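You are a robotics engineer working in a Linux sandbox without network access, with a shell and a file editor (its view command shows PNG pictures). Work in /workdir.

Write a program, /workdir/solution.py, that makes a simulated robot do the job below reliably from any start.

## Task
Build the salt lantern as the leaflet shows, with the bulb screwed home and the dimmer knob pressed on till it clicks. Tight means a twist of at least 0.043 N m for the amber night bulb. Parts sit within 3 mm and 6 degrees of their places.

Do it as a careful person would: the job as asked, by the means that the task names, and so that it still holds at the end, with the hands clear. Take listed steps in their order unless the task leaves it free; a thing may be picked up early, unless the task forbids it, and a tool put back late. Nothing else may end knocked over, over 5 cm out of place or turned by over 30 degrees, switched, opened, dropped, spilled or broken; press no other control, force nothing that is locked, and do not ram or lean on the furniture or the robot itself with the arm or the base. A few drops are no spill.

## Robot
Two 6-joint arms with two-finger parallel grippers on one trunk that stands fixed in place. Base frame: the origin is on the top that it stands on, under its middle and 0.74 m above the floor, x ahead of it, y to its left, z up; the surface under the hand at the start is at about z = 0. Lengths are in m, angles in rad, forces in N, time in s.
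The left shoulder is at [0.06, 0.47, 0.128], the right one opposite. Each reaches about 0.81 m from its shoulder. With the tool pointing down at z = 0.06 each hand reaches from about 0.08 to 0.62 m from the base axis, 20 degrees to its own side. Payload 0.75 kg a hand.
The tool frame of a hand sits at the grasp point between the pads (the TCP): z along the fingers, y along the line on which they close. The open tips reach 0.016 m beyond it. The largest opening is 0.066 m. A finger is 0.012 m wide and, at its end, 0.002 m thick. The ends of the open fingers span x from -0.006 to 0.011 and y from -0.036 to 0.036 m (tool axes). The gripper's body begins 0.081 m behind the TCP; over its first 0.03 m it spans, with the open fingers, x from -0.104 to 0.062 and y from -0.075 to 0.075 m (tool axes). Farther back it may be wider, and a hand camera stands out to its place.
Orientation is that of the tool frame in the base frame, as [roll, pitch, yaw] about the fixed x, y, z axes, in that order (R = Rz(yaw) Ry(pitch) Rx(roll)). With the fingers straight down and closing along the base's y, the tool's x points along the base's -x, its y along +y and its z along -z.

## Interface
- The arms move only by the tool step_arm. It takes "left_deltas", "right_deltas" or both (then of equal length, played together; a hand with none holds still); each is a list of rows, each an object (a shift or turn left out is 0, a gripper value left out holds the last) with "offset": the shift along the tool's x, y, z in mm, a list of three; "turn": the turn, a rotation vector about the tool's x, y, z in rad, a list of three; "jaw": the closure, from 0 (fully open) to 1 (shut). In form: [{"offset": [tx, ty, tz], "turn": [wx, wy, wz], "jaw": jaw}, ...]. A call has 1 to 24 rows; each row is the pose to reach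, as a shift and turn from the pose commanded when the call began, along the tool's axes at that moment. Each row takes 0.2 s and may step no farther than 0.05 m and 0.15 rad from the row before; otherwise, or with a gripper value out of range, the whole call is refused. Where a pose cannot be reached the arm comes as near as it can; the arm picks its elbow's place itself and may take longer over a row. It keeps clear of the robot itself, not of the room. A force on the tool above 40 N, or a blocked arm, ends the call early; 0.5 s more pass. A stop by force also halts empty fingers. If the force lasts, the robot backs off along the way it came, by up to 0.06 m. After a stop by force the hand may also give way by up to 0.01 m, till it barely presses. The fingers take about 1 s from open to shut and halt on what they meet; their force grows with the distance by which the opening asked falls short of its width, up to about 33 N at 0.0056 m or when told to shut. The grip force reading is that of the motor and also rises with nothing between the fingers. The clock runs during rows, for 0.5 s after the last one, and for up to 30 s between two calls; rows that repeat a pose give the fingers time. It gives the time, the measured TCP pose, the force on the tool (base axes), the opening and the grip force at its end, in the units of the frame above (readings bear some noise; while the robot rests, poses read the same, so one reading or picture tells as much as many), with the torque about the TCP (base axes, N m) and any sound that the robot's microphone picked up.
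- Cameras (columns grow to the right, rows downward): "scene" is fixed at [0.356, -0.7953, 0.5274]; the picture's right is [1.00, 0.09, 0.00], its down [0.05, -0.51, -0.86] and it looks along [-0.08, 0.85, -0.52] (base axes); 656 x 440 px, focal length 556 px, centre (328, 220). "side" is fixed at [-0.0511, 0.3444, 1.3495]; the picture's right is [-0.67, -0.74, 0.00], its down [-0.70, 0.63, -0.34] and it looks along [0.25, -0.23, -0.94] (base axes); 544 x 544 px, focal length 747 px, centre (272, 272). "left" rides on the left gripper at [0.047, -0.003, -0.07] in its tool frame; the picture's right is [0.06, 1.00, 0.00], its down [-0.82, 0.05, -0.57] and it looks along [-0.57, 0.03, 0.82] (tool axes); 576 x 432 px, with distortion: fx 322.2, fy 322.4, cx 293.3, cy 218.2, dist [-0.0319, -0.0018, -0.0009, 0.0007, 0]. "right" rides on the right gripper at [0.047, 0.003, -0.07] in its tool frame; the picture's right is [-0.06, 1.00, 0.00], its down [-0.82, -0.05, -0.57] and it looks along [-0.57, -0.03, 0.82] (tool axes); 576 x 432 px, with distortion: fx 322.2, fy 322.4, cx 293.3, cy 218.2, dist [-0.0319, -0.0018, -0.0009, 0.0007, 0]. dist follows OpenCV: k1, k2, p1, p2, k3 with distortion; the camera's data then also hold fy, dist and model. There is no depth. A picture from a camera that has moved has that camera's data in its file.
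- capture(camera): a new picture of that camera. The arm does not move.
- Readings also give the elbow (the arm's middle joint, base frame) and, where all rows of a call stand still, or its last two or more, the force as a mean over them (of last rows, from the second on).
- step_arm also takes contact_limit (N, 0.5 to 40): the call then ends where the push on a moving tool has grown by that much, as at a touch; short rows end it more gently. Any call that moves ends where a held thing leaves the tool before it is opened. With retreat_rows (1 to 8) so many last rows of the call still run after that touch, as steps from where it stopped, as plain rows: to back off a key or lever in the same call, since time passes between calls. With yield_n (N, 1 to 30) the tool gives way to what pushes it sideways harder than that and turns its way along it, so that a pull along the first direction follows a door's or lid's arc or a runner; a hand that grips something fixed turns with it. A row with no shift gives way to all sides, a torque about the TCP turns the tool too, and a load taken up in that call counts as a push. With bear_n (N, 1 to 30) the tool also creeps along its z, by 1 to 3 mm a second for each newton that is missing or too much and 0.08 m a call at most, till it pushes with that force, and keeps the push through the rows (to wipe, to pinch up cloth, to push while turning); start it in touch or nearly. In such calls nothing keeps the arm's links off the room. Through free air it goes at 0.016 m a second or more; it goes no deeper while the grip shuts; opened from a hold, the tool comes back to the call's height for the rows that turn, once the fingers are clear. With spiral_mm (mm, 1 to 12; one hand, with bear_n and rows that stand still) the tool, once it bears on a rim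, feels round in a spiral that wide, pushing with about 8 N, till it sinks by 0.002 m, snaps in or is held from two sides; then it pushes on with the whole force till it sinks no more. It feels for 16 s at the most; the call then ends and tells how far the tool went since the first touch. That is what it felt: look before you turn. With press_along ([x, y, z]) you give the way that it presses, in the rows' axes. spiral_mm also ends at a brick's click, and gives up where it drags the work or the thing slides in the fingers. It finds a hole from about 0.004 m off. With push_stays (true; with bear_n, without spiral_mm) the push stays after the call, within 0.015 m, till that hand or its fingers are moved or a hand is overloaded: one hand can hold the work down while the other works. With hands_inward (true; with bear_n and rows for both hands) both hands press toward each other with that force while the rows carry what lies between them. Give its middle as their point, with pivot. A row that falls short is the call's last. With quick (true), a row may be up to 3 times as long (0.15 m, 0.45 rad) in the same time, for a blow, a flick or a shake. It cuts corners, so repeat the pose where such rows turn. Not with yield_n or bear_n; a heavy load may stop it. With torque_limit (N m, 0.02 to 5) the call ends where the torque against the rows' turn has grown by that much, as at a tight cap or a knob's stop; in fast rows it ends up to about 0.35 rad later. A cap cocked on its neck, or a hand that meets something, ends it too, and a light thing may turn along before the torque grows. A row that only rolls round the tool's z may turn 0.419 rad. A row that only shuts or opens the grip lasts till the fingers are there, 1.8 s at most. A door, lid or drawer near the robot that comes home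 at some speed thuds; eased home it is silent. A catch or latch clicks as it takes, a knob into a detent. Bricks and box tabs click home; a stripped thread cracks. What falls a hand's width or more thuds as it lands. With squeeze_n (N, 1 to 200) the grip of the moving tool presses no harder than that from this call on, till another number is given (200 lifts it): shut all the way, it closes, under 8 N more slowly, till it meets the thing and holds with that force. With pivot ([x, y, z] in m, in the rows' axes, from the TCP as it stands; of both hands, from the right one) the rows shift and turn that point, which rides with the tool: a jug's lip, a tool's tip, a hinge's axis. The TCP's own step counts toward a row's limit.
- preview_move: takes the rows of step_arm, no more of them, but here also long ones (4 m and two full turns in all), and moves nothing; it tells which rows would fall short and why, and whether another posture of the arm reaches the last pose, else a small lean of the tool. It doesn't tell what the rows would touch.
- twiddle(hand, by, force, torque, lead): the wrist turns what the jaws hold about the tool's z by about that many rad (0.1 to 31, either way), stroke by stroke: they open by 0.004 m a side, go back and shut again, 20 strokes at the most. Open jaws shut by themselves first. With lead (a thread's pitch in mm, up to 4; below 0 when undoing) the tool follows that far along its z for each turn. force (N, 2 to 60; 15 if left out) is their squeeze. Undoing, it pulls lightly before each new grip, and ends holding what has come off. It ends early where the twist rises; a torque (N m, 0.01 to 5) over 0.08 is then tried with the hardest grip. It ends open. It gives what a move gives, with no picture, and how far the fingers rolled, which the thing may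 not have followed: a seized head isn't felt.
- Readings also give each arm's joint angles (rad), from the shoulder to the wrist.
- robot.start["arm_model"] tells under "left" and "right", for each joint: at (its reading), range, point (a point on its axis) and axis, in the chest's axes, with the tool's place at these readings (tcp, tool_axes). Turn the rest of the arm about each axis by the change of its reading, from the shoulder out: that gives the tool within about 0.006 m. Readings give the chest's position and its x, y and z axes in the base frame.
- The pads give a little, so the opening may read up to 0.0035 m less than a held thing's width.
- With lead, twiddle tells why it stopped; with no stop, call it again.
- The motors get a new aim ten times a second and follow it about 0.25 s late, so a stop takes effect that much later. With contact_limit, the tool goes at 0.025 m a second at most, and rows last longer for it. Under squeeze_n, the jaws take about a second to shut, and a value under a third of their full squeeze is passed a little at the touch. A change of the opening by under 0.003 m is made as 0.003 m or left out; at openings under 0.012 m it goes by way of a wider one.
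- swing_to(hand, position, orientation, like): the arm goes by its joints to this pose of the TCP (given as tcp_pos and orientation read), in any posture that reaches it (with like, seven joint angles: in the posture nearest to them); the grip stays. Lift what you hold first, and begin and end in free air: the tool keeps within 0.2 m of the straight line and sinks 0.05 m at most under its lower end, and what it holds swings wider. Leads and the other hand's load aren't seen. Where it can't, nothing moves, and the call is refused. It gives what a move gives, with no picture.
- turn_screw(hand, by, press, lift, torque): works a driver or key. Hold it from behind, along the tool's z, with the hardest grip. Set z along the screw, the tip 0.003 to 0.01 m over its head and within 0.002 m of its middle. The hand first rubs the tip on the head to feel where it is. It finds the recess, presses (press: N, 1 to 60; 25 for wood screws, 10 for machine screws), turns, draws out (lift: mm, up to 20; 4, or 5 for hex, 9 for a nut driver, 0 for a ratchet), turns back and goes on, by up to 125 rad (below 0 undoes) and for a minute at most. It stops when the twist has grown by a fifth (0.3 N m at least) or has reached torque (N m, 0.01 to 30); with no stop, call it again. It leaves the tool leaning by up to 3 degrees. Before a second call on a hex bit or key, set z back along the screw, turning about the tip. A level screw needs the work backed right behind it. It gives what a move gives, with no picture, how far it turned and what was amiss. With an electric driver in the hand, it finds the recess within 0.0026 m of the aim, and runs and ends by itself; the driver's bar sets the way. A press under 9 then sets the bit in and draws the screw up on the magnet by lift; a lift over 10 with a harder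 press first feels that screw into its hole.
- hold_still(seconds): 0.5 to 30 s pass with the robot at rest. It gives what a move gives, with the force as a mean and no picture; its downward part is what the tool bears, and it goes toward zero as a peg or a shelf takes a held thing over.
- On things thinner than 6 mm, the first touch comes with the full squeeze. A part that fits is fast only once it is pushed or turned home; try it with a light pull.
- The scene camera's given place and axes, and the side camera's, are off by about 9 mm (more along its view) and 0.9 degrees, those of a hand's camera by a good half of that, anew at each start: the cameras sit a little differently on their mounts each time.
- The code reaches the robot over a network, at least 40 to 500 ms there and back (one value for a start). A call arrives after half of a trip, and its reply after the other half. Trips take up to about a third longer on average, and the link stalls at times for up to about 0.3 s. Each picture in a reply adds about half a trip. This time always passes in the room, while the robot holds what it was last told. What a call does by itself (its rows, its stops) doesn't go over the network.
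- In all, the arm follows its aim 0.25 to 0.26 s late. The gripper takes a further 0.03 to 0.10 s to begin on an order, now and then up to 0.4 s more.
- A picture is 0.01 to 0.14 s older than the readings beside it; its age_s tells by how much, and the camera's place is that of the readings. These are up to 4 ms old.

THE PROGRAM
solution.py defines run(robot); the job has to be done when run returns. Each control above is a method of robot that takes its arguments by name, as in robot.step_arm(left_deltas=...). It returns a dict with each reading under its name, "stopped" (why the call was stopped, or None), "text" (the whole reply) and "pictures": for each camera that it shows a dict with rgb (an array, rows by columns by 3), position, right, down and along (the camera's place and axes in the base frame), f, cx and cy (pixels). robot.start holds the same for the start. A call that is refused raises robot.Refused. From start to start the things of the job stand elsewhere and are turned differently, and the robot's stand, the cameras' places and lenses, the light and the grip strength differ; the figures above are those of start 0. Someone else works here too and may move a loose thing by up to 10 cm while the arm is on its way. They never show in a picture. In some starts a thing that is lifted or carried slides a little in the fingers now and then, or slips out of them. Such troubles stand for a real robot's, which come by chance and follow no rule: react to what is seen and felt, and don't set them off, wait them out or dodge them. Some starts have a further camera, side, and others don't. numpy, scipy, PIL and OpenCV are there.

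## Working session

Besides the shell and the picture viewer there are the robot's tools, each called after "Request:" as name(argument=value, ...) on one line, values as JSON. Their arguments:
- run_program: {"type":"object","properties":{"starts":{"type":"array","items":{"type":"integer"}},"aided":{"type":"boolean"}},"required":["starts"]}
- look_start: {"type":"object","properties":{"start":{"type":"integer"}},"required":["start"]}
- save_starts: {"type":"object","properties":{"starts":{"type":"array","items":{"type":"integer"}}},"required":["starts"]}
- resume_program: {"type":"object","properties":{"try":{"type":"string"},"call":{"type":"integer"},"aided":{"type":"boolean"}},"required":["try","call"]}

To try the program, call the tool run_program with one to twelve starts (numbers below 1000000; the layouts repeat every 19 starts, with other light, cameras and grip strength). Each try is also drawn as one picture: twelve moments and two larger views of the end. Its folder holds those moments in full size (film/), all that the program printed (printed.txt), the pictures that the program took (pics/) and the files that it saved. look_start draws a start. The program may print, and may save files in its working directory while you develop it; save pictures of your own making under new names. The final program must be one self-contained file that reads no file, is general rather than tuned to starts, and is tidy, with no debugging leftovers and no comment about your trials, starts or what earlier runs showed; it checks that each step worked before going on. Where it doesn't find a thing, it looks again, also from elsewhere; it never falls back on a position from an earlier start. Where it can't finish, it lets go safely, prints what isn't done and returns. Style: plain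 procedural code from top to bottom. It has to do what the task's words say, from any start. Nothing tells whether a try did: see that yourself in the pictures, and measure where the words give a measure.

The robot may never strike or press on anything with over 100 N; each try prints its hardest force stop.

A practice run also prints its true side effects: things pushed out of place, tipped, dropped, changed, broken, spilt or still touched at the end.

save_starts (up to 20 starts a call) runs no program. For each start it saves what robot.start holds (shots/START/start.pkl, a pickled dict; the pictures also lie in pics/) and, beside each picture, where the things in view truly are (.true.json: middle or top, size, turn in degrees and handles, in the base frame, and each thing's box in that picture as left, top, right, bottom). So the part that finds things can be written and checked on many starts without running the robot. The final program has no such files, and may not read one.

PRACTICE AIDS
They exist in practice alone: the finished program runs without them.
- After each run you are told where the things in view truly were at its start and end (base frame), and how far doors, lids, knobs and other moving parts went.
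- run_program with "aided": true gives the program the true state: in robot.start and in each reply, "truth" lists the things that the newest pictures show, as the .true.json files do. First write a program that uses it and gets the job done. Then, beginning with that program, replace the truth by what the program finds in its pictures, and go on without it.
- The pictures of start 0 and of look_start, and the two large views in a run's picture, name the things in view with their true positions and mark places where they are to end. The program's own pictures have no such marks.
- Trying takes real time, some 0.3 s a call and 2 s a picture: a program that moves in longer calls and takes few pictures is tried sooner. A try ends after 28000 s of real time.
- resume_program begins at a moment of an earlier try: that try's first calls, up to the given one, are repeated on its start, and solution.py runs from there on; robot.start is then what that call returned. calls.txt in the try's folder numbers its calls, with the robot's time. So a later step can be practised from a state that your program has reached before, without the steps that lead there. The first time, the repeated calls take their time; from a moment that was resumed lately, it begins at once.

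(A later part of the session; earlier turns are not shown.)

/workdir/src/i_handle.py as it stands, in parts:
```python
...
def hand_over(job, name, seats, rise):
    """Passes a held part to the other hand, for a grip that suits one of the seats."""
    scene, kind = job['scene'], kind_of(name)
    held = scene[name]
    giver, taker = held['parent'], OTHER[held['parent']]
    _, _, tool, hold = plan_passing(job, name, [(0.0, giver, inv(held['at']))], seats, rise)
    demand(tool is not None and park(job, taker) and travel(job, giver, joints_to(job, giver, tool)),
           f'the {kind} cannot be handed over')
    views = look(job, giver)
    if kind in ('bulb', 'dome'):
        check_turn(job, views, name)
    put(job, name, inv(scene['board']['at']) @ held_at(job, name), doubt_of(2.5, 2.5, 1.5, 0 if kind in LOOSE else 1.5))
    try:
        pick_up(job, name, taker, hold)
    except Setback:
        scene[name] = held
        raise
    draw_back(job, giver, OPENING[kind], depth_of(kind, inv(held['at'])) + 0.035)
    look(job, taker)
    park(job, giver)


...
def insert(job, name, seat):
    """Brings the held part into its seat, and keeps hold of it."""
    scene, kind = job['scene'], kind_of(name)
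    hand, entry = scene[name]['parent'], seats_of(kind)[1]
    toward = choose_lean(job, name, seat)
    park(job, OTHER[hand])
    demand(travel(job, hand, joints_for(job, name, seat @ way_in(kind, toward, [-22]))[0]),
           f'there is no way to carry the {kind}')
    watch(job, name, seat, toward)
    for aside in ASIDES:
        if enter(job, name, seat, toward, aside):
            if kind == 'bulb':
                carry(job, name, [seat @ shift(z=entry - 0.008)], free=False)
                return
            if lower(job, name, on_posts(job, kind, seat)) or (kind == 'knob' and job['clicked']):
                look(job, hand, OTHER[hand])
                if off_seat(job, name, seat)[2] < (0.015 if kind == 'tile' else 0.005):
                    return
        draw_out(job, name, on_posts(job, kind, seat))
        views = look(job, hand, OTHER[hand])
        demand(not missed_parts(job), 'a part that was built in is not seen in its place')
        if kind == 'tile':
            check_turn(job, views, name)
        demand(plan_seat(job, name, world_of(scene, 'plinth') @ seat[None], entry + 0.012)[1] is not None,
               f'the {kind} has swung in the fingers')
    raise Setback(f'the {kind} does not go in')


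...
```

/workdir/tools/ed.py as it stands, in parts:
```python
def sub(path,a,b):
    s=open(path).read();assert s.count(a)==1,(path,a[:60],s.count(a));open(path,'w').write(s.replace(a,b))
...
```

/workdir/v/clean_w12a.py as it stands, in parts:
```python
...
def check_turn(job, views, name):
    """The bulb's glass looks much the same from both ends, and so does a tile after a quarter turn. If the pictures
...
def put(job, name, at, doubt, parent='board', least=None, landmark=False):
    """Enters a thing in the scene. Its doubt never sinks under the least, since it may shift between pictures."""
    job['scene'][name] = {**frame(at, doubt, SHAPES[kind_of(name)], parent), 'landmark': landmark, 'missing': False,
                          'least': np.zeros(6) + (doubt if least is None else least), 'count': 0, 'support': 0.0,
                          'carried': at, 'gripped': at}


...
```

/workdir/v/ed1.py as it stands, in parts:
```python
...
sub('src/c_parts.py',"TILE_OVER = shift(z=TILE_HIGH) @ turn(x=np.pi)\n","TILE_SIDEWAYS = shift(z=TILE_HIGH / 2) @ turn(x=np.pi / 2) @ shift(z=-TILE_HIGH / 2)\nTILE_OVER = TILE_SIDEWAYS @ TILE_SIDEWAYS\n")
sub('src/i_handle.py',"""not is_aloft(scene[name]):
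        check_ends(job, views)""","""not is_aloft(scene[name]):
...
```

```bash
cd /workdir && python3 - <<'E'
import sys;sys.path.insert(0,'tools')
from ed import *
sub('src/i_handle.py',"""    if kind in ('bulb', 'dome'):
        check_turn(job, views, name)
    put(job""","""    if kind == 'bulb':
        check_turn(job, views, name)
    put(job""")
E
python3 tools/build.py && python3 tools/lint.py; cp solution.py v/clean_w13a.py; diff v/clean_w12a.py solution.py; awk 'length>125' solution.py | wc -l; wc -l solution.py
```

```text
unused rectangle x
unused rectangle y
unused rectangle wide
unused rectangle deep
unused pit z
unused pit step
unused lathe x
unused lathe y
unused lathe angle
unused visible_edges camera
unused camera_guesses back
unused camera_guesses normals
unused search view
unused search camera
unused search z
unused search slack
unused leaflet_shape slope
unused leaflet_shape face
unused hand_shape gap
unused slopes_of measure
unused slopes_of q
unused bear_down give
unused obstacles T
unused obstacles wider
unused clearances elbow
unused clearances wrist
unused raised ways
unused dome_poses views
unused genexpr each
unused find_plinth at
unused find_things board
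unused box_guesses lines
unused box_poses scene
unused box_poses solids
unused box_poses turns
unused find_fallen last
unused any_grips tilts
unused depth_of solids
unused fixed_obstacles name
unused swept hold
unused swept balls
unused one_step_back later
unused plan_passing seats
unused plan_passing rise
unused rim_of half
unused way_in entry
unused way_in corner
unused way_in axis
unused on_posts job
unused coming_in side
unused coming_in hold
unused tipping pivot
unused plan_tipping job
unused plan_tipping solids
unused plan_tipping tools
unused plan_shove job
unused plan_shove solids
unused plan_shove tools
unused plan_shove extra
unused runs_of across
unused plan_raising finish
unused shove side
unused open_seats job
unused make_room name
unused make_room middle
undefined set()
unused globals set()
long lines [] lines 2909
0a1,2
> from itertools import product
> 
925c927,928
<     """The solids of everything but this arm, what it holds and the things named."""
---
>     """The solids of everything but this arm, what it holds and the things named. An arm keeps well off the built-in
>     roof while the dome is lost, since it may lie there."""
930a934,935
>             if hand and name == 'roof' and is_roofed(job) and is_lost(job, 'dome'):
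>                 wider = 0.045
1099,1101c1104,1107
< def evidence(f):
<     """How much speaks for a fitted frame: its edge points that found a step, less some of those that did not."""
<     return f['count'] * (f['support'] - 0.35)
---
> def evidence(f, name=None):
>     """How much speaks for a fitted frame: its edge points that found a step, less some of those that did not. More is
>     asked of the dome, whose outline fits fairly well in any attitude."""
>     return f['count'] * (f['support'] - (0.6 if name == 'dome' else 0.35))
1204c1210
<     return sorted(tries, key=evidence, reverse=True)
---
>     return sorted(tries, key=lambda f: -evidence(f, name))
1207,1211c1213,1215
< def likely_poses(job, views, name, poses, count, slack=5):
<     """Of many poses near the first, those at which a thing's edges lie best on the edges of the pictures."""
<     scene = {n: {**f, 'use': 0} for n, f in job['scene'].items()}
<     scene[name] = frame(poses[0], form=SHAPES[kind_of(name)])
<     scores = np.zeros(len(poses))
---
> def edge_scores(job, views, name, poses):
>     """For many poses near the first, how well a thing's edges lie on the edges of the pictures."""
>     form, scores = SHAPES[kind_of(name)], np.zeros(len(poses))
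1213,1215c1217,1220
<         back = inv(world_of(scene, eye))
<         points, tangents = outline_of(scene[name]['form'], apply(inv(back @ poses[0]), np.zeros(3)))
<         clear = ~hidden_by(scene[name]['form']['solids'], points, apply(inv(back @ poses[0]), np.zeros(3)), -0.3 * MM)
---
>         back = inv(world_of(job['scene'], eye))
>         place = apply(inv(back @ poses[0]), np.zeros(3))
>         points, tangents = outline_of(form, place)
>         clear = ~hidden_by(form['solids'], points, place, -0.3 * MM)
1219c1224,1228
<         scores += edge_score(view, pixels, way[..., ::-1] * (1, -1), slack)
---
>         scores += edge_score(view, pixels, way[..., ::-1] * (1, -1), 5)
>     return scores
> 
> 
> def likely_poses(job, views, name, poses, count):
1222c1231
<     return poses[best_few(scores, marks.reshape(-1, 6), 0.003, count)]
---
>     return poses[best_few(edge_scores(job, views, name, poses), marks.reshape(-1, 6), 0.003, count)]
1244a1254,1264
> def dome_poses(job, views):
>     """The likeliest poses of the dome near its present place, in whatever attitude."""
>     k, middle = np.arange(150), shift(z=0.016)
>     attitudes = middle @ pose(axes=spun(2.4 * k, 2) @ spun(np.arccos(1 - k / 74.5), 1)) @ inv(middle)
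>     shifts = pose(MM * np.column_stack(grid_of(*[(0, -2, 2, -4, 4, -6.5, 6.5, -9, 9)] * 3)))
>     poses = shifts @ (world_of(job['scene'], 'dome') @ attitudes)[:, None]
>     scores = np.array([edge_scores(job, views, 'dome', some) for some in poses])
>     best = np.argsort(-scores.max(1))[:12]
>     return poses[best, scores.argmax(1)[best]]
> 
> 
1246,1253c1266,1279
<     """The bulb's glass looks much the same from both ends, and so does a tile after a quarter turn. If the pictures
<     speak for that other turn, it is adopted."""
<     f, at = job['scene'][name], world_of(job['scene'], name)
<     other_turn, offsets = {'bulb': (END_FOR_END, ((0, 0), (0, -3), (0, 3))),
<                            'tile': (TILE_SIDEWAYS, ((0, 0), *5 * np.array(CORNERS)))}[kind_of(name)]
<     same, other = (try_poses(job, views, name, [each @ shift(0, y * MM, z * MM) for y, z in offsets], doubt_of(2, 3, 2, 0),
<                              (10, 6, 3))[0] for each in (at, at @ other_turn))
<     if other['support'] > max(0.75, same['support'] + 0.08) and evidence(other) > evidence(same) + 6:
---
>     """The bulb looks much the same from both ends, a tile after a quarter turn and the dome from every side. If the
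>     pictures speak for another turn, it is adopted."""
>     f, at, kind = job['scene'][name], world_of(job['scene'], name), kind_of(name)
>     doubt, reaches = doubt_of(2, 3, 2, 0), (10, 6, 3)
>     if kind == 'dome':
>         same = other = try_poses(job, views, name, [at], doubt, reaches)[0]
>         if same['support'] < 0.85 and same['count'] > 40:
>             other = try_poses(job, views, name, dome_poses(job, views), doubt_of(3, 3, 8, 0), (6, 4, 3))[0]
>     else:
>         other_turn, offsets = {'bulb': (END_FOR_END, ((0, 0), (0, -3), (0, 3))),
>                                'tile': (TILE_SIDEWAYS, ((0, 0), *5 * np.array(CORNERS)))}[kind]
>         same, other = (try_poses(job, views, name, [each @ shift(0, y * MM, z * MM) for y, z in offsets], doubt, reaches)[0]
>                        for each in (at, at @ other_turn))
>     if other['support'] > max(0.75, same['support'] + 0.08) and evidence(other, name) > evidence(same, name) + 6:
1255c1281
<         raise Setback(f'the {kind_of(name)} is turned otherwise than it seemed')
---
>         raise Setback(f'the {kind} is turned otherwise than it seemed')
1427c1453,1454
<          'reflector': [shift(), shift(z=0.012) @ turn(x=np.pi)], 'bulb': [LYING], 'dome': [shift()],
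---
>          'reflector': [shift(), shift(z=0.012) @ turn(x=np.pi)], 'bulb': [LYING],
>          'dome': [shift(), shift(z=0.0425) @ turn(x=np.pi)],
1551a1579,1582
> def is_roofed(job):
>     return 'roof' in job['built'].values()
> 
> 
1734c1765,1768
<     """The likeliest poses of a round part, in each attitude that it can rest in."""
---
>     """The likeliest poses of a round part, in each attitude that it can rest in and at each level that can bear it."""
>     storeys = [(0.004, RACK_TOP, MAT_TOP + PLINTH_HIGH)]
>     if is_roofed(still):
>         storeys.append((world_of(still['scene'], 'roof')[2, 3] + ROOF_HIGH,))
1736c1770
<     for eye, view in views.items():
---
>     for (eye, view), rest, levels in product(views.items(), RESTS[kind], storeys):
1738,1748c1772,1780
<         for rest in RESTS[kind]:
<             points, tangents = outline_of(SHAPES[kind], apply(inv(rest), 0.35 * UP))
<             points = apply(rest, points)
<             marks = np.c_[points[:, :2], np.full(len(points), points[:, 2].mean()), tangents @ rest[:3, :3].T]
<             yaws = [0.0] if abs(rest[2, 2]) > 0.99 else np.arange(0, 360, 10) * DEG
<             for place in search(view, camera, marks[::2], 0.004, yaws, TABLE, 10, cell=1.5 * MM):
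<                 for level in (0.004, RACK_TOP, MAT_TOP + PLINTH_HIGH):
<                     at = pose((camera[:3, 3] - place[:3, 3]) * (level - 0.004) / camera[2, 3]) @ place @ rest
<                     hues = [hue_share(other, world_of(still['scene'], name), kind, at) for name, other in views.items()]
<                     poses.append((np.sum(hues) * (np.sort(hues)[-2] > 0.4), at))
<     return [at for hue, at in sorted(poses, key=lambda pair: -pair[0])[:24] if hue]
---
>         points, tangents = outline_of(SHAPES[kind], apply(inv(rest), 0.35 * UP))
>         points = apply(rest, points)
>         marks = np.c_[points[:, :2], np.full(len(points), points[:, 2].mean()), tangents @ rest[:3, :3].T]
>         yaws = [0.0] if abs(rest[2, 2]) > 0.99 else np.arange(0, 360, 10) * DEG
>         for place, level in product(search(view, camera, marks[::2], levels[0], yaws, TABLE, 10, cell=1.5 * MM), levels):
>             at = pose((camera[:3, 3] - place[:3, 3]) * (level - levels[0]) / camera[2, 3]) @ place @ rest
>             hues = [hue_share(other, world_of(still['scene'], name), kind, at) for name, other in views.items()]
>             poses.append((np.sum(hues) * (np.sort(hues)[-2] > 0.4), at))
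>     return [at for hue, at in sorted(poses, key=lambda pair: -pair[0])[:24 * len(storeys)] if hue]
1768,1770c1800,1806
<     """Looks for a lost part from three sides at a time: first round the point where it was last, then farther off."""
<     for x, y in ((0, 0), (0, 0), (-0.12, 0), (0, 0.16), (0, -0.16), (0.1, 0)):
<         spots = patch(-0.1, 0.1, -0.1, 0.1, 0.02) + (last[0] + x, last[1] + y, 0)
---
>     """Looks for a lost part from three sides at a time: round the point where it was last, on the lantern's roof, and
>     farther off."""
>     centres = [(last[0] + x, last[1] + y, 0) for x, y in ((0, 0), (0, 0), (-0.12, 0), (0, 0.16), (0, -0.16), (0.1, 0))]
>     if is_roofed(job):
>         centres.insert(1, world_of(job['scene'], 'roof')[:3, 3])
>     for centre in centres:
>         spots = patch(-0.1, 0.1, -0.1, 0.1, 0.02) + centre
2117c2153
<     if kind == 'bulb' and not is_aloft(scene[name]):
---
>     if kind in ('bulb', 'dome') and not is_aloft(scene[name]):
2275c2311,2313
<         eye_up(job, 'plinth', hand, OTHER[hand])
---
>         views = eye_up(job, 'plinth', hand, OTHER[hand])
>         if kind == 'dome':
>             check_turn(job, views, name)
0
2909 solution.py
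```

Request:
run_program(starts=[224,225,226,227,228,229,230,231,232,233,234,235])

```text
start 224: the program ran to its end; ended at 1158 s after 528 calls; force stops 0; side effects: none; picture: runs/044_start224/film.png
truly, at the start (base frame, m): lantern plinth middle [0.269, -0.002, 0.034], turned 10.0 degrees; brass reflector middle [0.184, -0.202, 0.012], turned -109.0 degrees; grooved post middle [0.321, -0.15, 0.069], turned -90.0 degrees; grooved post middle [0.321, -0.22, 0.069], turned -90.0 degrees; grooved post middle [0.391, -0.15, 0.069], turned -90.0 degrees; grooved post middle [0.391, -0.22, 0.069], turned -90.0 degrees; salt tile middle [0.231, 0.175, 0.056], turned -90.0 degrees; salt tile middle [0.281, 0.175, 0.056], turned -90.0 degrees; salt tile middle [0.331, 0.175, 0.056], turned -90.0 degrees; salt tile middle [0.381, 0.175, 0.056], turned -90.0 degrees; lantern roof middle [0.286, 0.335, 0.026], turned -90.0 degrees; salt dome middle [0.236, -0.32, 0.027], turned -90.0 degrees; amber night bulb middle [0.292, -0.312, 0.019], turned 95.0 degrees; brass dimmer knob middle [0.214, -0.406, 0.014], turned -12.0 degrees; project board middle [0.306, 0.0, 0.011], turned -90.0 degrees; lantern leaflet middle [0.567, 0.001, 0.133], turned -89.0 degrees
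truly, at the end (base frame, m): lantern plinth middle [0.269, -0.002, 0.034], turned 10.0 degrees; grooved post middle [0.203, 0.06, 0.085], turned 100.0 degrees; grooved post middle [0.31, 0.079, 0.085], turned 10.0 degrees; grooved post middle [0.222, -0.046, 0.085], turned -170.0 degrees; grooved post middle [0.328, -0.028, 0.085], turned -80.0 degrees; salt tile middle [0.21, 0.007, 0.086], turned -80.0 degrees; salt tile middle [0.321, 0.025, 0.086], turned -81.0 degrees; salt tile middle [0.255, 0.071, 0.086], turned 9.0 degrees; salt tile middle [0.276, -0.039, 0.086], turned -170.0 degrees; lantern roof middle [0.266, 0.017, 0.144], turned -170.0 degrees; salt dome middle [0.266, 0.016, 0.163], turned 117.0 degrees; amber night bulb middle [0.266, 0.016, 0.078], turned 137.0 degrees; brass dimmer knob middle [0.282, -0.079, 0.044], turned 110.0 degrees
The lantern is built.

start 225: the program ran to its end; ended at 1172 s after 536 calls; force stops 0; side effects: none; picture: runs/044_start225/film.png
truly, at the start (base frame, m): lantern plinth middle [0.262, -0.042, 0.034], turned -96.0 degrees; brass reflector middle [0.144, -0.286, 0.009], turned -52.0 degrees; grooved post middle [0.321, -0.2, 0.069], turned -90.0 degrees; grooved post middle [0.321, -0.27, 0.069], turned -90.0 degrees; grooved post middle [0.391, -0.2, 0.069], turned -90.0 degrees; grooved post middle [0.391, -0.27, 0.069], turned -90.0 degrees; salt tile middle [0.231, 0.125, 0.056], turned -90.0 degrees; salt tile middle [0.281, 0.125, 0.056], turned -90.0 degrees; salt tile middle [0.331, 0.125, 0.056], turned -90.0 degrees; salt tile middle [0.381, 0.125, 0.056], turned -90.0 degrees; lantern roof middle [0.286, 0.285, 0.026], turned -90.0 degrees; salt dome middle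 [0.182, -0.376, 0.027], turned 120.0 degrees; amber night bulb middle [0.434, -0.29, 0.019], turned 149.0 degrees; brass dimmer knob middle [0.261, -0.33, 0.014], turned 23.0 degrees; project board middle [0.306, -0.05, 0.011], turned -90.0 degrees; lantern leaflet middle [0.564, -0.124, 0.133], turned -89.0 degrees
truly, at the end (base frame, m): lantern plinth middle [0.263, -0.045, 0.034], turned -97.0 degrees; brass reflector middle [0.28, -0.047, 0.042], turned -149.0 degrees; grooved post middle [0.233, 0.013, 0.085], turned 83.0 degrees; grooved post middle [0.34, 0.001, 0.085], turned -7.0 degrees; grooved post middle [0.328, -0.106, 0.085], turned -97.0 degrees; grooved post middle [0.22, -0.095, 0.085], turned 173.0 degrees; salt tile middle [0.273, -0.102, 0.086], turned 174.0 degrees; salt tile middle [0.336, -0.053, 0.086], turned -97.0 degrees; salt tile middle [0.225, -0.039, 0.086], turned -97.0 degrees; salt tile middle [0.287, 0.009, 0.086], turned -6.0 degrees; lantern roof middle [0.28, -0.046, 0.144], turned 173.0 degrees; salt dome middle [0.281, -0.047, 0.163], turned 24.0 degrees; amber night bulb middle [0.281, -0.047, 0.078], turned 41.0 degrees; brass dimmer knob middle [0.185, -0.036, 0.044], turned -73.0 degrees; lantern leaflet middle [0.564, -0.124, 0.133], turned -89.0 degrees
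Setback: the bulb seems to lie where the hands cannot take it.
The lantern is built.

start 226: the program ran to its end; ended at 1275 s after 548 calls; force stops 0; side effects: none; picture: runs/044_start226/film.png
truly, at the start (base frame, m): lantern plinth middle [0.338, -0.05, 0.034], turned -90.0 degrees; brass reflector middle [0.214, -0.293, 0.012], turned 136.0 degrees; grooved post middle [0.371, -0.2, 0.069], turned -90.0 degrees; grooved post middle [0.371, -0.27, 0.069], turned -90.0 degrees; grooved post middle [0.441, -0.2, 0.069], turned -90.0 degrees; grooved post middle [0.441, -0.27, 0.069], turned -90.0 degrees; salt tile middle [0.281, 0.125, 0.056], turned -90.0 degrees; salt tile middle [0.331, 0.125, 0.056], turned -90.0 degrees; salt tile middle [0.381, 0.125, 0.056], turned -90.0 degrees; salt tile middle [0.431, 0.125, 0.056], turned -90.0 degrees; lantern roof middle [0.336, 0.285, 0.026], turned -90.0 degrees; salt dome middle [0.257, -0.424, 0.027], turned 95.0 degrees; amber night bulb middle [0.202, -0.168, 0.013], turned -87.0 degrees; brass dimmer knob middle [0.448, -0.382, 0.014], turned -115.0 degrees; project board middle [0.356, -0.05, 0.011], turned -90.0 degrees; lantern leaflet middle [0.617, -0.079, 0.133], turned -91.0 degrees
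truly, at the end (base frame, m): lantern plinth middle [0.338, -0.051, 0.034], turned -90.0 degrees; brass reflector middle [0.357, -0.051, 0.042], turned 77.0 degrees; grooved post middle [0.302, -0.104, 0.085], turned 180.0 degrees; grooved post middle [0.411, 0.003, 0.085], turned 1.0 degrees; grooved post middle [0.41, -0.106, 0.085], turned -91.0 degrees; grooved post middle [0.303, 0.004, 0.085], turned 91.0 degrees; salt tile middle [0.356, -0.107, 0.086], turned 180.0 degrees; salt tile middle [0.413, -0.052, 0.086], turned -91.0 degrees; salt tile middle [0.357, 0.005, 0.086], turned -1.0 degrees; salt tile middle [0.301, -0.05, 0.086], turned -90.0 degrees; lantern roof middle [0.357, -0.051, 0.144], turned 89.0 degrees; salt dome middle [0.357, -0.051, 0.163], turned 2.0 degrees; amber night bulb middle [0.356, -0.051, 0.078], turned 91.0 degrees; brass dimmer knob middle [0.26, -0.05, 0.044], turned 158.0 degrees
Setback: the knob is not where it was.
Setback: the bulb is not screwed home.
The lantern is built.

start 227: the program ran to its end; ended at 1236 s after 559 calls; force stops 0; side effects: none; picture: runs/044_start227/film.png
truly, at the start (base frame, m): lantern plinth middle [0.252, 0.121, 0.034], turned 95.0 degrees; brass reflector middle [0.202, -0.126, 0.012], turned -172.0 degrees; grooved post middle [0.321, -0.05, 0.069], turned -90.0 degrees; grooved post middle [0.321, -0.12, 0.069], turned -90.0 degrees; grooved post middle [0.391, -0.05, 0.069], turned -90.0 degrees; grooved post middle [0.391, -0.12, 0.069], turned -90.0 degrees; salt tile middle [0.231, 0.275, 0.056], turned -90.0 degrees; salt tile middle [0.281, 0.275, 0.056], turned -90.0 degrees; salt tile middle [0.331, 0.275, 0.056], turned -90.0 degrees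; salt tile middle [0.381, 0.275, 0.056], turned -90.0 degrees; lantern roof middle [0.286, 0.435, 0.026], turned -90.0 degrees; salt dome middle [0.202, -0.222, 0.027], turned -132.0 degrees; amber night bulb middle [0.352, -0.218, 0.019], turned -90.0 degrees; brass dimmer knob middle [0.32, -0.169, 0.014], turned 109.0 degrees; project board middle [0.306, 0.1, 0.011], turned -90.0 degrees; lantern leaflet middle [0.564, 0.089, 0.133], turned -89.0 degrees
truly, at the end (base frame, m): lantern plinth middle [0.251, 0.121, 0.034], turned 95.0 degrees; brass reflector middle [0.233, 0.12, 0.042], turned -78.0 degrees; grooved post middle [0.282, 0.178, 0.085], turned 4.0 degrees; grooved post middle [0.175, 0.169, 0.085], turned 96.0 degrees; grooved post middle [0.184, 0.061, 0.085], turned -175.0 degrees; grooved post middle [0.292, 0.071, 0.085], turned -85.0 degrees; salt tile middle [0.178, 0.114, 0.086], turned -86.0 degrees; salt tile middle [0.289, 0.125, 0.086], turned -85.0 degrees; salt tile middle [0.229, 0.176, 0.086], turned 5.0 degrees; salt tile middle [0.239, 0.063, 0.086], turned -175.0 degrees; lantern roof middle [0.234, 0.12, 0.144], turned -85.0 degrees; salt dome middle [0.235, 0.12, 0.163], turned 8.0 degrees; amber night bulb middle [0.233, 0.12, 0.078], turned -157.0 degrees; brass dimmer knob middle [0.329, 0.128, 0.044], turned 69.0 degrees; tray middle [0.256, -0.75, 0.018], turned -90.0 degrees; pillow mist middle [0.086, -0.72, 0.046], turned -90.0 degrees
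Setback: the fingers did not get hold of the post.
Setback: the roof slipped out of the fingers.
The lantern is built.

start 228: the program ran to its end; ended at 1984 s after 1103 calls; force stops 0; side effects: none; picture: runs/044_start228/film.png
truly, at the start (base frame, m): lantern plinth middle [0.332, 0.027, 0.034], turned -90.0 degrees; brass reflector middle [0.2, -0.252, 0.011], turned 133.0 degrees; grooved post middle [0.364, -0.124, 0.069], turned -90.0 degrees; grooved post middle [0.363, -0.194, 0.069], turned -90.0 degrees; grooved post middle [0.434, -0.124, 0.069], turned -90.0 degrees; grooved post middle [0.433, -0.194, 0.069], turned -90.0 degrees; salt tile middle [0.276, 0.202, 0.056], turned -90.0 degrees; salt tile middle [0.326, 0.202, 0.056], turned -90.0 degrees; salt tile middle [0.376, 0.201, 0.056], turned -90.0 degrees; salt tile middle [0.426, 0.201, 0.056], turned -90.0 degrees; lantern roof middle [0.332, 0.362, 0.026], turned -90.0 degrees; salt dome middle [0.24, -0.346, 0.027], turned 77.0 degrees; amber night bulb middle [0.383, -0.273, 0.019], turned 68.0 degrees; brass dimmer knob middle [0.458, -0.324, 0.014], turned 37.0 degrees; project board middle [0.35, 0.026, 0.011], turned -90.0 degrees; lantern leaflet middle [0.614, 0.08, 0.133], turned -92.0 degrees
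truly, at the end (base frame, m): lantern plinth middle [0.332, 0.03, 0.034], turned -89.0 degrees; brass reflector middle [0.35, 0.031, 0.042], turned 48.0 degrees; grooved post middle [0.404, 0.085, 0.085], turned 1.0 degrees; grooved post middle [0.296, 0.084, 0.085], turned 91.0 degrees; grooved post middle [0.296, -0.024, 0.085], turned -180.0 degrees; grooved post middle [0.405, -0.023, 0.085], turned -89.0 degrees; salt tile middle [0.349, 0.087, 0.086], turned 1.0 degrees; salt tile middle [0.295, 0.03, 0.086], turned 90.0 degrees; salt tile middle [0.35, -0.026, 0.086], turned 0.0 degrees; salt tile middle [0.406, 0.031, 0.086], turned -89.0 degrees; lantern roof middle [0.35, 0.03, 0.144], turned 90.0 degrees; salt dome middle [0.265, -0.252, 0.027], turned 15.0 degrees; amber night bulb middle [0.35, 0.03, 0.078], turned 150.0 degrees; brass dimmer knob middle [0.254, 0.029, 0.044], turned -62.0 degrees
Setback: the dome does not go in.
Setback: the dome does not go in.
Setback: a part that was built in is not seen in its place.
Setback: the dome does not go in.
Setback: the dome does not go in.
Setback: the dome does not go in.
Setback: the dome does not go in.
Setback: the dome does not go in.
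Setback: the dome does not go in.
Not done: dome.

start 229: the program ran to its end; ended at 1113 s after 528 calls; force stops 0; side effects: none; picture: runs/044_start229/film.png
truly, at the start (base frame, m): lantern plinth middle [0.304, 0.042, 0.034], turned 12.0 degrees; brass reflector middle [0.218, -0.157, 0.012], turned -29.0 degrees; grooved post middle [0.371, -0.1, 0.069], turned -90.0 degrees; grooved post middle [0.371, -0.17, 0.069], turned -90.0 degrees; grooved post middle [0.441, -0.1, 0.069], turned -90.0 degrees; grooved post middle [0.441, -0.17, 0.069], turned -90.0 degrees; salt tile middle [0.281, 0.225, 0.056], turned -90.0 degrees; salt tile middle [0.331, 0.225, 0.056], turned -90.0 degrees; salt tile middle [0.381, 0.225, 0.056], turned -90.0 degrees; salt tile middle [0.431, 0.225, 0.056], turned -90.0 degrees; lantern roof middle [0.336, 0.385, 0.026], turned -90.0 degrees; salt dome middle [0.237, -0.296, 0.027], turned -46.0 degrees; amber night bulb middle [0.434, -0.283, 0.019], turned 44.0 degrees; brass dimmer knob middle [0.488, -0.254, 0.014], turned -160.0 degrees; project board middle [0.356, 0.05, 0.011], turned -90.0 degrees; lantern leaflet middle [0.618, 0.028, 0.133], turned -90.0 degrees
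truly, at the end (base frame, m): lantern plinth middle [0.304, 0.041, 0.034], turned 12.0 degrees; brass reflector middle [0.3, 0.059, 0.042], turned 57.0 degrees; grooved post middle [0.342, 0.123, 0.085], turned 12.0 degrees; grooved post middle [0.236, 0.1, 0.085], turned 102.0 degrees; grooved post middle [0.258, -0.005, 0.085], turned -168.0 degrees; grooved post middle [0.364, 0.017, 0.085], turned -77.0 degrees; salt tile middle [0.311, 0.004, 0.086], turned -168.0 degrees; salt tile middle [0.354, 0.071, 0.086], turned 102.0 degrees; salt tile middle [0.245, 0.047, 0.086], turned -78.0 degrees; salt tile middle [0.289, 0.114, 0.086], turned 12.0 degrees; lantern roof middle [0.3, 0.06, 0.144], turned -78.0 degrees; salt dome middle [0.3, 0.06, 0.163], turned 132.0 degrees; amber night bulb middle [0.3, 0.059, 0.078], turned -96.0 degrees; brass dimmer knob middle [0.32, -0.035, 0.044], turned -145.0 degrees; pillow mist middle [0.136, -0.77, 0.046], turned -90.0 degrees; tray middle [0.306, -0.8, 0.018], turned -90.0 degrees
The lantern is built.

start 230: the program ran to its end; ended at 1429 s after 556 calls; force stops 0; side effects: none; picture: runs/044_start230/film.png
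truly, at the start (base frame, m): lantern plinth middle [0.34, -0.007, 0.034], turned 100.0 degrees; brass reflector middle [0.216, -0.237, 0.012], turned -37.0 degrees; grooved post middle [0.361, -0.15, 0.069], turned -90.0 degrees; grooved post middle [0.362, -0.22, 0.069], turned -90.0 degrees; grooved post middle [0.431, -0.149, 0.069], turned -90.0 degrees; grooved post middle [0.432, -0.219, 0.069], turned -90.0 degrees; salt tile middle [0.269, 0.174, 0.056], turned -90.0 degrees; salt tile middle [0.319, 0.175, 0.056], turned -90.0 degrees; salt tile middle [0.369, 0.175, 0.056], turned -90.0 degrees; salt tile middle [0.419, 0.176, 0.056], turned -90.0 degrees; lantern roof middle [0.323, 0.335, 0.026], turned -90.0 degrees; salt dome middle [0.258, -0.323, 0.027], turned -63.0 degrees; amber night bulb middle [0.482, -0.254, 0.019], turned -106.0 degrees; brass dimmer knob middle [0.394, -0.278, 0.014], turned 101.0 degrees; project board middle [0.345, 0.0, 0.011], turned -90.0 degrees; lantern leaflet middle [0.623, 0.023, 0.133], turned -90.0 degrees
truly, at the end (base frame, m): lantern plinth middle [0.339, -0.006, 0.034], turned 99.0 degrees; brass reflector middle [0.321, -0.008, 0.042], turned 56.0 degrees; grooved post middle [0.276, -0.071, 0.085], turned -172.0 degrees; grooved post middle [0.366, 0.053, 0.085], turned 8.0 degrees; grooved post middle [0.26, 0.037, 0.085], turned 99.0 degrees; grooved post middle [0.382, -0.054, 0.085], turned -81.0 degrees; salt tile middle [0.376, 0.0, 0.086], turned -82.0 degrees; salt tile middle [0.329, -0.065, 0.086], turned -171.0 degrees; salt tile middle [0.265, -0.017, 0.086], turned -81.0 degrees; salt tile middle [0.312, 0.047, 0.086], turned 9.0 degrees; lantern roof middle [0.321, -0.009, 0.144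], turned 99.0 degrees; salt dome middle [0.322, -0.008, 0.163], turned 82.0 degrees; amber night bulb middle [0.321, -0.009, 0.078], turned 10.0 degrees; brass dimmer knob middle [0.416, 0.006, 0.044], turned 65.0 degrees
Setback: the bulb is not screwed home.
The lantern is built.

start 231: the program ran to its end; ended at 1292 s after 549 calls; force stops 0; side effects: none; picture: runs/044_start231/film.png
truly, at the start (base frame, m): lantern plinth middle [0.325, 0.108, 0.034], turned -100.0 degrees; brass reflector middle [0.241, -0.134, 0.012], turned 18.0 degrees; grooved post middle [0.373, -0.054, 0.069], turned -90.0 degrees; grooved post middle [0.373, -0.124, 0.069], turned -90.0 degrees; grooved post middle [0.443, -0.054, 0.069], turned -90.0 degrees; grooved post middle [0.443, -0.124, 0.069], turned -90.0 degrees; salt tile middle [0.283, 0.271, 0.056], turned -90.0 degrees; salt tile middle [0.333, 0.271, 0.056], turned -90.0 degrees; salt tile middle [0.383, 0.271, 0.056], turned -90.0 degrees; salt tile middle [0.433, 0.271, 0.056], turned -90.0 degrees; lantern roof middle [0.339, 0.431, 0.026], turned -90.0 degrees; salt dome middle [0.239, -0.249, 0.027], turned -99.0 degrees; amber night bulb middle [0.383, -0.314, 0.019], turned 155.0 degrees; brass dimmer knob middle [0.204, -0.02, 0.008], turned -113.0 degrees; project board middle [0.358, 0.096, 0.011], turned -90.0 degrees; lantern leaflet middle [0.611, 0.1, 0.133], turned -90.0 degrees
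truly, at the end (base frame, m): lantern plinth middle [0.324, 0.108, 0.034], turned -100.0 degrees; brass reflector middle [0.343, 0.105, 0.042], turned -85.0 degrees; grooved post middle [0.405, 0.149, 0.085], turned -10.0 degrees; grooved post middle [0.386, 0.043, 0.085], turned -100.0 degrees; grooved post middle [0.299, 0.168, 0.085], turned 80.0 degrees; grooved post middle [0.28, 0.061, 0.085], turned 169.0 degrees; salt tile middle [0.332, 0.051, 0.086], turned -10.0 degrees; salt tile middle [0.397, 0.096, 0.086], turned 80.0 degrees; salt tile middle [0.287, 0.115, 0.086], turned 80.0 degrees; salt tile middle [0.352, 0.161, 0.086], turned -10.0 degrees; lantern roof middle [0.343, 0.105, 0.144], turned 80.0 degrees; salt dome middle [0.343, 0.106, 0.163], turned 85.0 degrees; amber night bulb middle [0.342, 0.105, 0.078], turned 11.0 degrees; brass dimmer knob middle [0.248, 0.122, 0.044], turned 147.0 degrees; tray middle [0.306, -0.75, 0.018], turned -90.0 degrees; pillow mist middle [0.136, -0.72, 0.046], turned -90.0 degrees
The lantern is built.

start 232: the program ran to its end; ended at 1640 s after 584 calls; force stops 0; side effects: none; picture: runs/044_start232/film.png
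truly, at the start (base frame, m): lantern plinth middle [0.261, 0.007, 0.034], turned -174.0 degrees; brass reflector middle [0.082, -0.208, 0.006], turned 4.0 degrees; grooved post middle [0.321, -0.15, 0.069], turned -90.0 degrees; grooved post middle [0.321, -0.22, 0.069], turned -90.0 degrees; grooved post middle [0.391, -0.15, 0.069], turned -90.0 degrees; grooved post middle [0.391, -0.22, 0.069], turned -90.0 degrees; salt tile middle [0.231, 0.175, 0.056], turned -90.0 degrees; salt tile middle [0.281, 0.175, 0.056], turned -90.0 degrees; salt tile middle [0.331, 0.175, 0.056], turned -90.0 degrees; salt tile middle [0.381, 0.175, 0.056], turned -90.0 degrees; lantern roof middle [0.286, 0.335, 0.026], turned -90.0 degrees; salt dome middle [0.184, -0.365, 0.027], turned 120.0 degrees; amber night bulb middle [0.119, -0.193, 0.013], turned 11.0 degrees; brass dimmer knob middle [0.413, -0.284, 0.014], turned -40.0 degrees; project board middle [0.306, 0.0, 0.011], turned -90.0 degrees; lantern leaflet middle [0.567, 0.03, 0.133], turned -89.0 degrees
truly, at the end (base frame, m): lantern plinth middle [0.26, 0.008, 0.034], turned -175.0 degrees; brass reflector middle [0.262, -0.01, 0.042], turned -166.0 degrees; grooved post middle [0.212, -0.069, 0.085], turned -175.0 degrees; grooved post middle [0.203, 0.04, 0.085], turned 95.0 degrees; grooved post middle [0.31, 0.049, 0.085], turned 6.0 degrees; grooved post middle [0.32, -0.058, 0.085], turned -85.0 degrees; salt tile middle [0.266, -0.065, 0.086], turned -174.0 degrees; salt tile middle [0.317, -0.004, 0.086], turned 96.0 degrees; salt tile middle [0.206, -0.014, 0.086], turned -85.0 degrees; salt tile middle [0.257, 0.046, 0.086], turned 5.0 degrees; lantern roof middle [0.262, -0.009, 0.144], turned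 5.0 degrees; salt dome middle [0.261, -0.009, 0.163], turned -54.0 degrees; amber night bulb middle [0.261, -0.01, 0.078], turned -93.0 degrees; brass dimmer knob middle [0.253, 0.086, 0.044], turned -36.0 degrees
The lantern is built.

start 233: the program ran to its end; ended at 1320 s after 525 calls; force stops 0; side effects: none; picture: runs/044_start233/film.png
truly, at the start (base frame, m): lantern plinth middle [0.315, -0.011, 0.034], turned 96.0 degrees; brass reflector middle [0.134, -0.241, 0.009], turned 23.0 degrees; grooved post middle [0.311, -0.141, 0.069], turned -91.0 degrees; grooved post middle [0.31, -0.211, 0.069], turned -91.0 degrees; grooved post middle [0.381, -0.142, 0.069], turned -91.0 degrees; grooved post middle [0.38, -0.212, 0.069], turned -91.0 degrees; salt tile middle [0.225, 0.185, 0.056], turned -91.0 degrees; salt tile middle [0.275, 0.184, 0.056], turned -91.0 degrees; salt tile middle [0.325, 0.184, 0.056], turned -91.0 degrees; salt tile middle [0.375, 0.183, 0.056], turned -91.0 degrees; lantern roof middle [0.283, 0.344, 0.026], turned -91.0 degrees; salt dome middle [0.193, -0.357, 0.027], turned -139.0 degrees; amber night bulb middle [0.314, -0.299, 0.019], turned -86.0 degrees; brass dimmer knob middle [0.342, -0.362, 0.014], turned -178.0 degrees; project board middle [0.298, 0.009, 0.011], turned -91.0 degrees; lantern leaflet middle [0.566, 0.035, 0.133], turned -90.0 degrees
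truly, at the end (base frame, m): lantern plinth middle [0.313, -0.009, 0.034], turned 95.0 degrees; brass reflector middle [0.295, -0.01, 0.042], turned 133.0 degrees; grooved post middle [0.245, -0.069, 0.085], turned -176.0 degrees; grooved post middle [0.344, 0.048, 0.085], turned 4.0 degrees; grooved post middle [0.237, 0.039, 0.085], turned 94.0 degrees; grooved post middle [0.353, -0.059, 0.085], turned -85.0 degrees; salt tile middle [0.351, -0.006, 0.086], turned -85.0 degrees; salt tile middle [0.299, -0.066, 0.086], turned -174.0 degrees; salt tile middle [0.239, -0.014, 0.086], turned -85.0 degrees; salt tile middle [0.291, 0.045, 0.086], turned 4.0 degrees; lantern roof middle [0.295, -0.01, 0.144], turned 4.0 degrees; salt dome middle [0.295, -0.01, 0.163], turned -1.0 degrees; amber night bulb middle [0.295, -0.01, 0.078], turned -67.0 degrees; brass dimmer knob middle [0.39, -0.003, 0.044], turned -82.0 degrees
The lantern is built.

start 234: the program ran to its end; ended at 1208 s after 493 calls; force stops 0; side effects: none; picture: runs/044_start234/film.png
truly, at the start (base frame, m): lantern plinth middle [0.332, 0.053, 0.034], turned -91.0 degrees; brass reflector middle [0.216, -0.159, 0.012], turned 176.0 degrees; grooved post middle [0.363, -0.097, 0.069], turned -91.0 degrees; grooved post middle [0.362, -0.167, 0.069], turned -91.0 degrees; grooved post middle [0.433, -0.098, 0.069], turned -91.0 degrees; grooved post middle [0.432, -0.168, 0.069], turned -91.0 degrees; salt tile middle [0.278, 0.229, 0.056], turned -91.0 degrees; salt tile middle [0.328, 0.228, 0.056], turned -91.0 degrees; salt tile middle [0.378, 0.228, 0.056], turned -91.0 degrees; salt tile middle [0.428, 0.227, 0.056], turned -91.0 degrees; lantern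 roof middle [0.335, 0.388, 0.026], turned -91.0 degrees; salt dome middle [0.195, -0.256, 0.025], turned 61.0 degrees; amber night bulb middle [0.417, -0.353, 0.019], turned -143.0 degrees; brass dimmer knob middle [0.372, -0.336, 0.014], turned 54.0 degrees; project board middle [0.35, 0.053, 0.011], turned -91.0 degrees; lantern leaflet middle [0.616, 0.064, 0.133], turned -92.0 degrees
truly, at the end (base frame, m): lantern plinth middle [0.332, 0.054, 0.034], turned -91.0 degrees; brass reflector middle [0.349, 0.054, 0.042], turned -4.0 degrees; grooved post middle [0.404, 0.108, 0.085], turned -1.0 degrees; grooved post middle [0.296, 0.109, 0.085], turned 90.0 degrees; grooved post middle [0.295, 0.001, 0.085], turned 179.0 degrees; grooved post middle [0.403, -0.001, 0.085], turned -91.0 degrees; salt tile middle [0.348, -0.002, 0.086], turned 179.0 degrees; salt tile middle [0.348, 0.228, 0.059], turned -91.0 degrees; salt tile middle [0.385, 0.228, 0.056], turned -91.0 degrees; salt tile middle [0.406, 0.053, 0.086], turned -90.0 degrees; lantern roof middle [0.335, 0.388, 0.026], turned -91.0 degrees; salt dome middle [0.194, -0.256, 0.025], turned 60.0 degrees; amber night bulb middle [0.35, 0.054, 0.078], turned 35.0 degrees; brass dimmer knob middle [0.254, 0.055, 0.044], turned 159.0 degrees; pillow mist middle [0.136, -0.77, 0.046], turned -90.0 degrees; tray middle [0.306, -0.8, 0.018], turned -90.0 degrees
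Setback: the tile slipped out of the fingers.
Setback: the tile seems to lie where the hands cannot take it.
Setback: the tile seems to lie where the hands cannot take it.
Setback: the tile seems to lie where the hands cannot take it.
Setback: the tile seems to lie where the hands cannot take it.
Setback: the tile seems to lie where the hands cannot take it.
Setback: the tile seems to lie where the hands cannot take it.
Setback: the tile seems to lie where the hands cannot take it.
Setback: the tile seems to lie where the hands cannot take it.
Setback: the tile seems to lie where the hands cannot take it.
Setback: the tile seems to lie where the hands cannot take it.
Not done: tile, tile, roof, dome.

start 235: the program ran to its end; ended at 1144 s after 525 calls; force stops 0; side effects: none; picture: runs/044_start235/film.png
truly, at the start (base frame, m): lantern plinth middle [0.255, 0.133, 0.034], turned 90.0 degrees; brass reflector middle [0.172, -0.143, 0.012], turned 84.0 degrees; grooved post middle [0.321, -0.05, 0.069], turned -90.0 degrees; grooved post middle [0.321, -0.12, 0.069], turned -90.0 degrees; grooved post middle [0.391, -0.05, 0.069], turned -90.0 degrees; grooved post middle [0.391, -0.12, 0.069], turned -90.0 degrees; salt tile middle [0.231, 0.275, 0.056], turned -90.0 degrees; salt tile middle [0.281, 0.275, 0.056], turned -90.0 degrees; salt tile middle [0.331, 0.275, 0.056], turned -90.0 degrees; salt tile middle [0.381, 0.275, 0.056], turned -90.0 degrees; lantern roof middle [0.286, 0.435, 0.026], turned -90.0 degrees; salt dome middle [0.21, -0.28, 0.027], turned -162.0 degrees; amber night bulb middle [0.359, -0.288, 0.019], turned -175.0 degrees; brass dimmer knob middle [0.179, -0.058, 0.014], turned -143.0 degrees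; project board middle [0.306, 0.1, 0.011], turned -90.0 degrees; lantern leaflet middle [0.563, 0.184, 0.133], turned -89.0 degrees
truly, at the end (base frame, m): lantern plinth middle [0.254, 0.133, 0.034], turned 90.0 degrees; brass reflector middle [0.237, 0.133, 0.042], turned 175.0 degrees; grooved post middle [0.291, 0.186, 0.085], turned 0.0 degrees; grooved post middle [0.182, 0.079, 0.085], turned -179.0 degrees; grooved post middle [0.182, 0.187, 0.085], turned 90.0 degrees; grooved post middle [0.291, 0.078, 0.085], turned -90.0 degrees; salt tile middle [0.293, 0.132, 0.086], turned -90.0 degrees; salt tile middle [0.18, 0.132, 0.086], turned 90.0 degrees; salt tile middle [0.237, 0.188, 0.086], turned -1.0 degrees; salt tile middle [0.235, 0.077, 0.086], turned 180.0 degrees; lantern roof middle [0.236, 0.133, 0.144], turned 0.0 degrees; salt dome middle [0.236, 0.133, 0.163], turned 3.0 degrees; amber night bulb middle [0.236, 0.133, 0.078], turned -146.0 degrees; brass dimmer knob middle [0.332, 0.133, 0.044], turned -52.0 degrees; lantern leaflet middle [0.563, 0.184, 0.133], turned -89.0 degrees; tray middle [0.256, -0.75, 0.018], turned -90.0 degrees
The lantern is built.
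```

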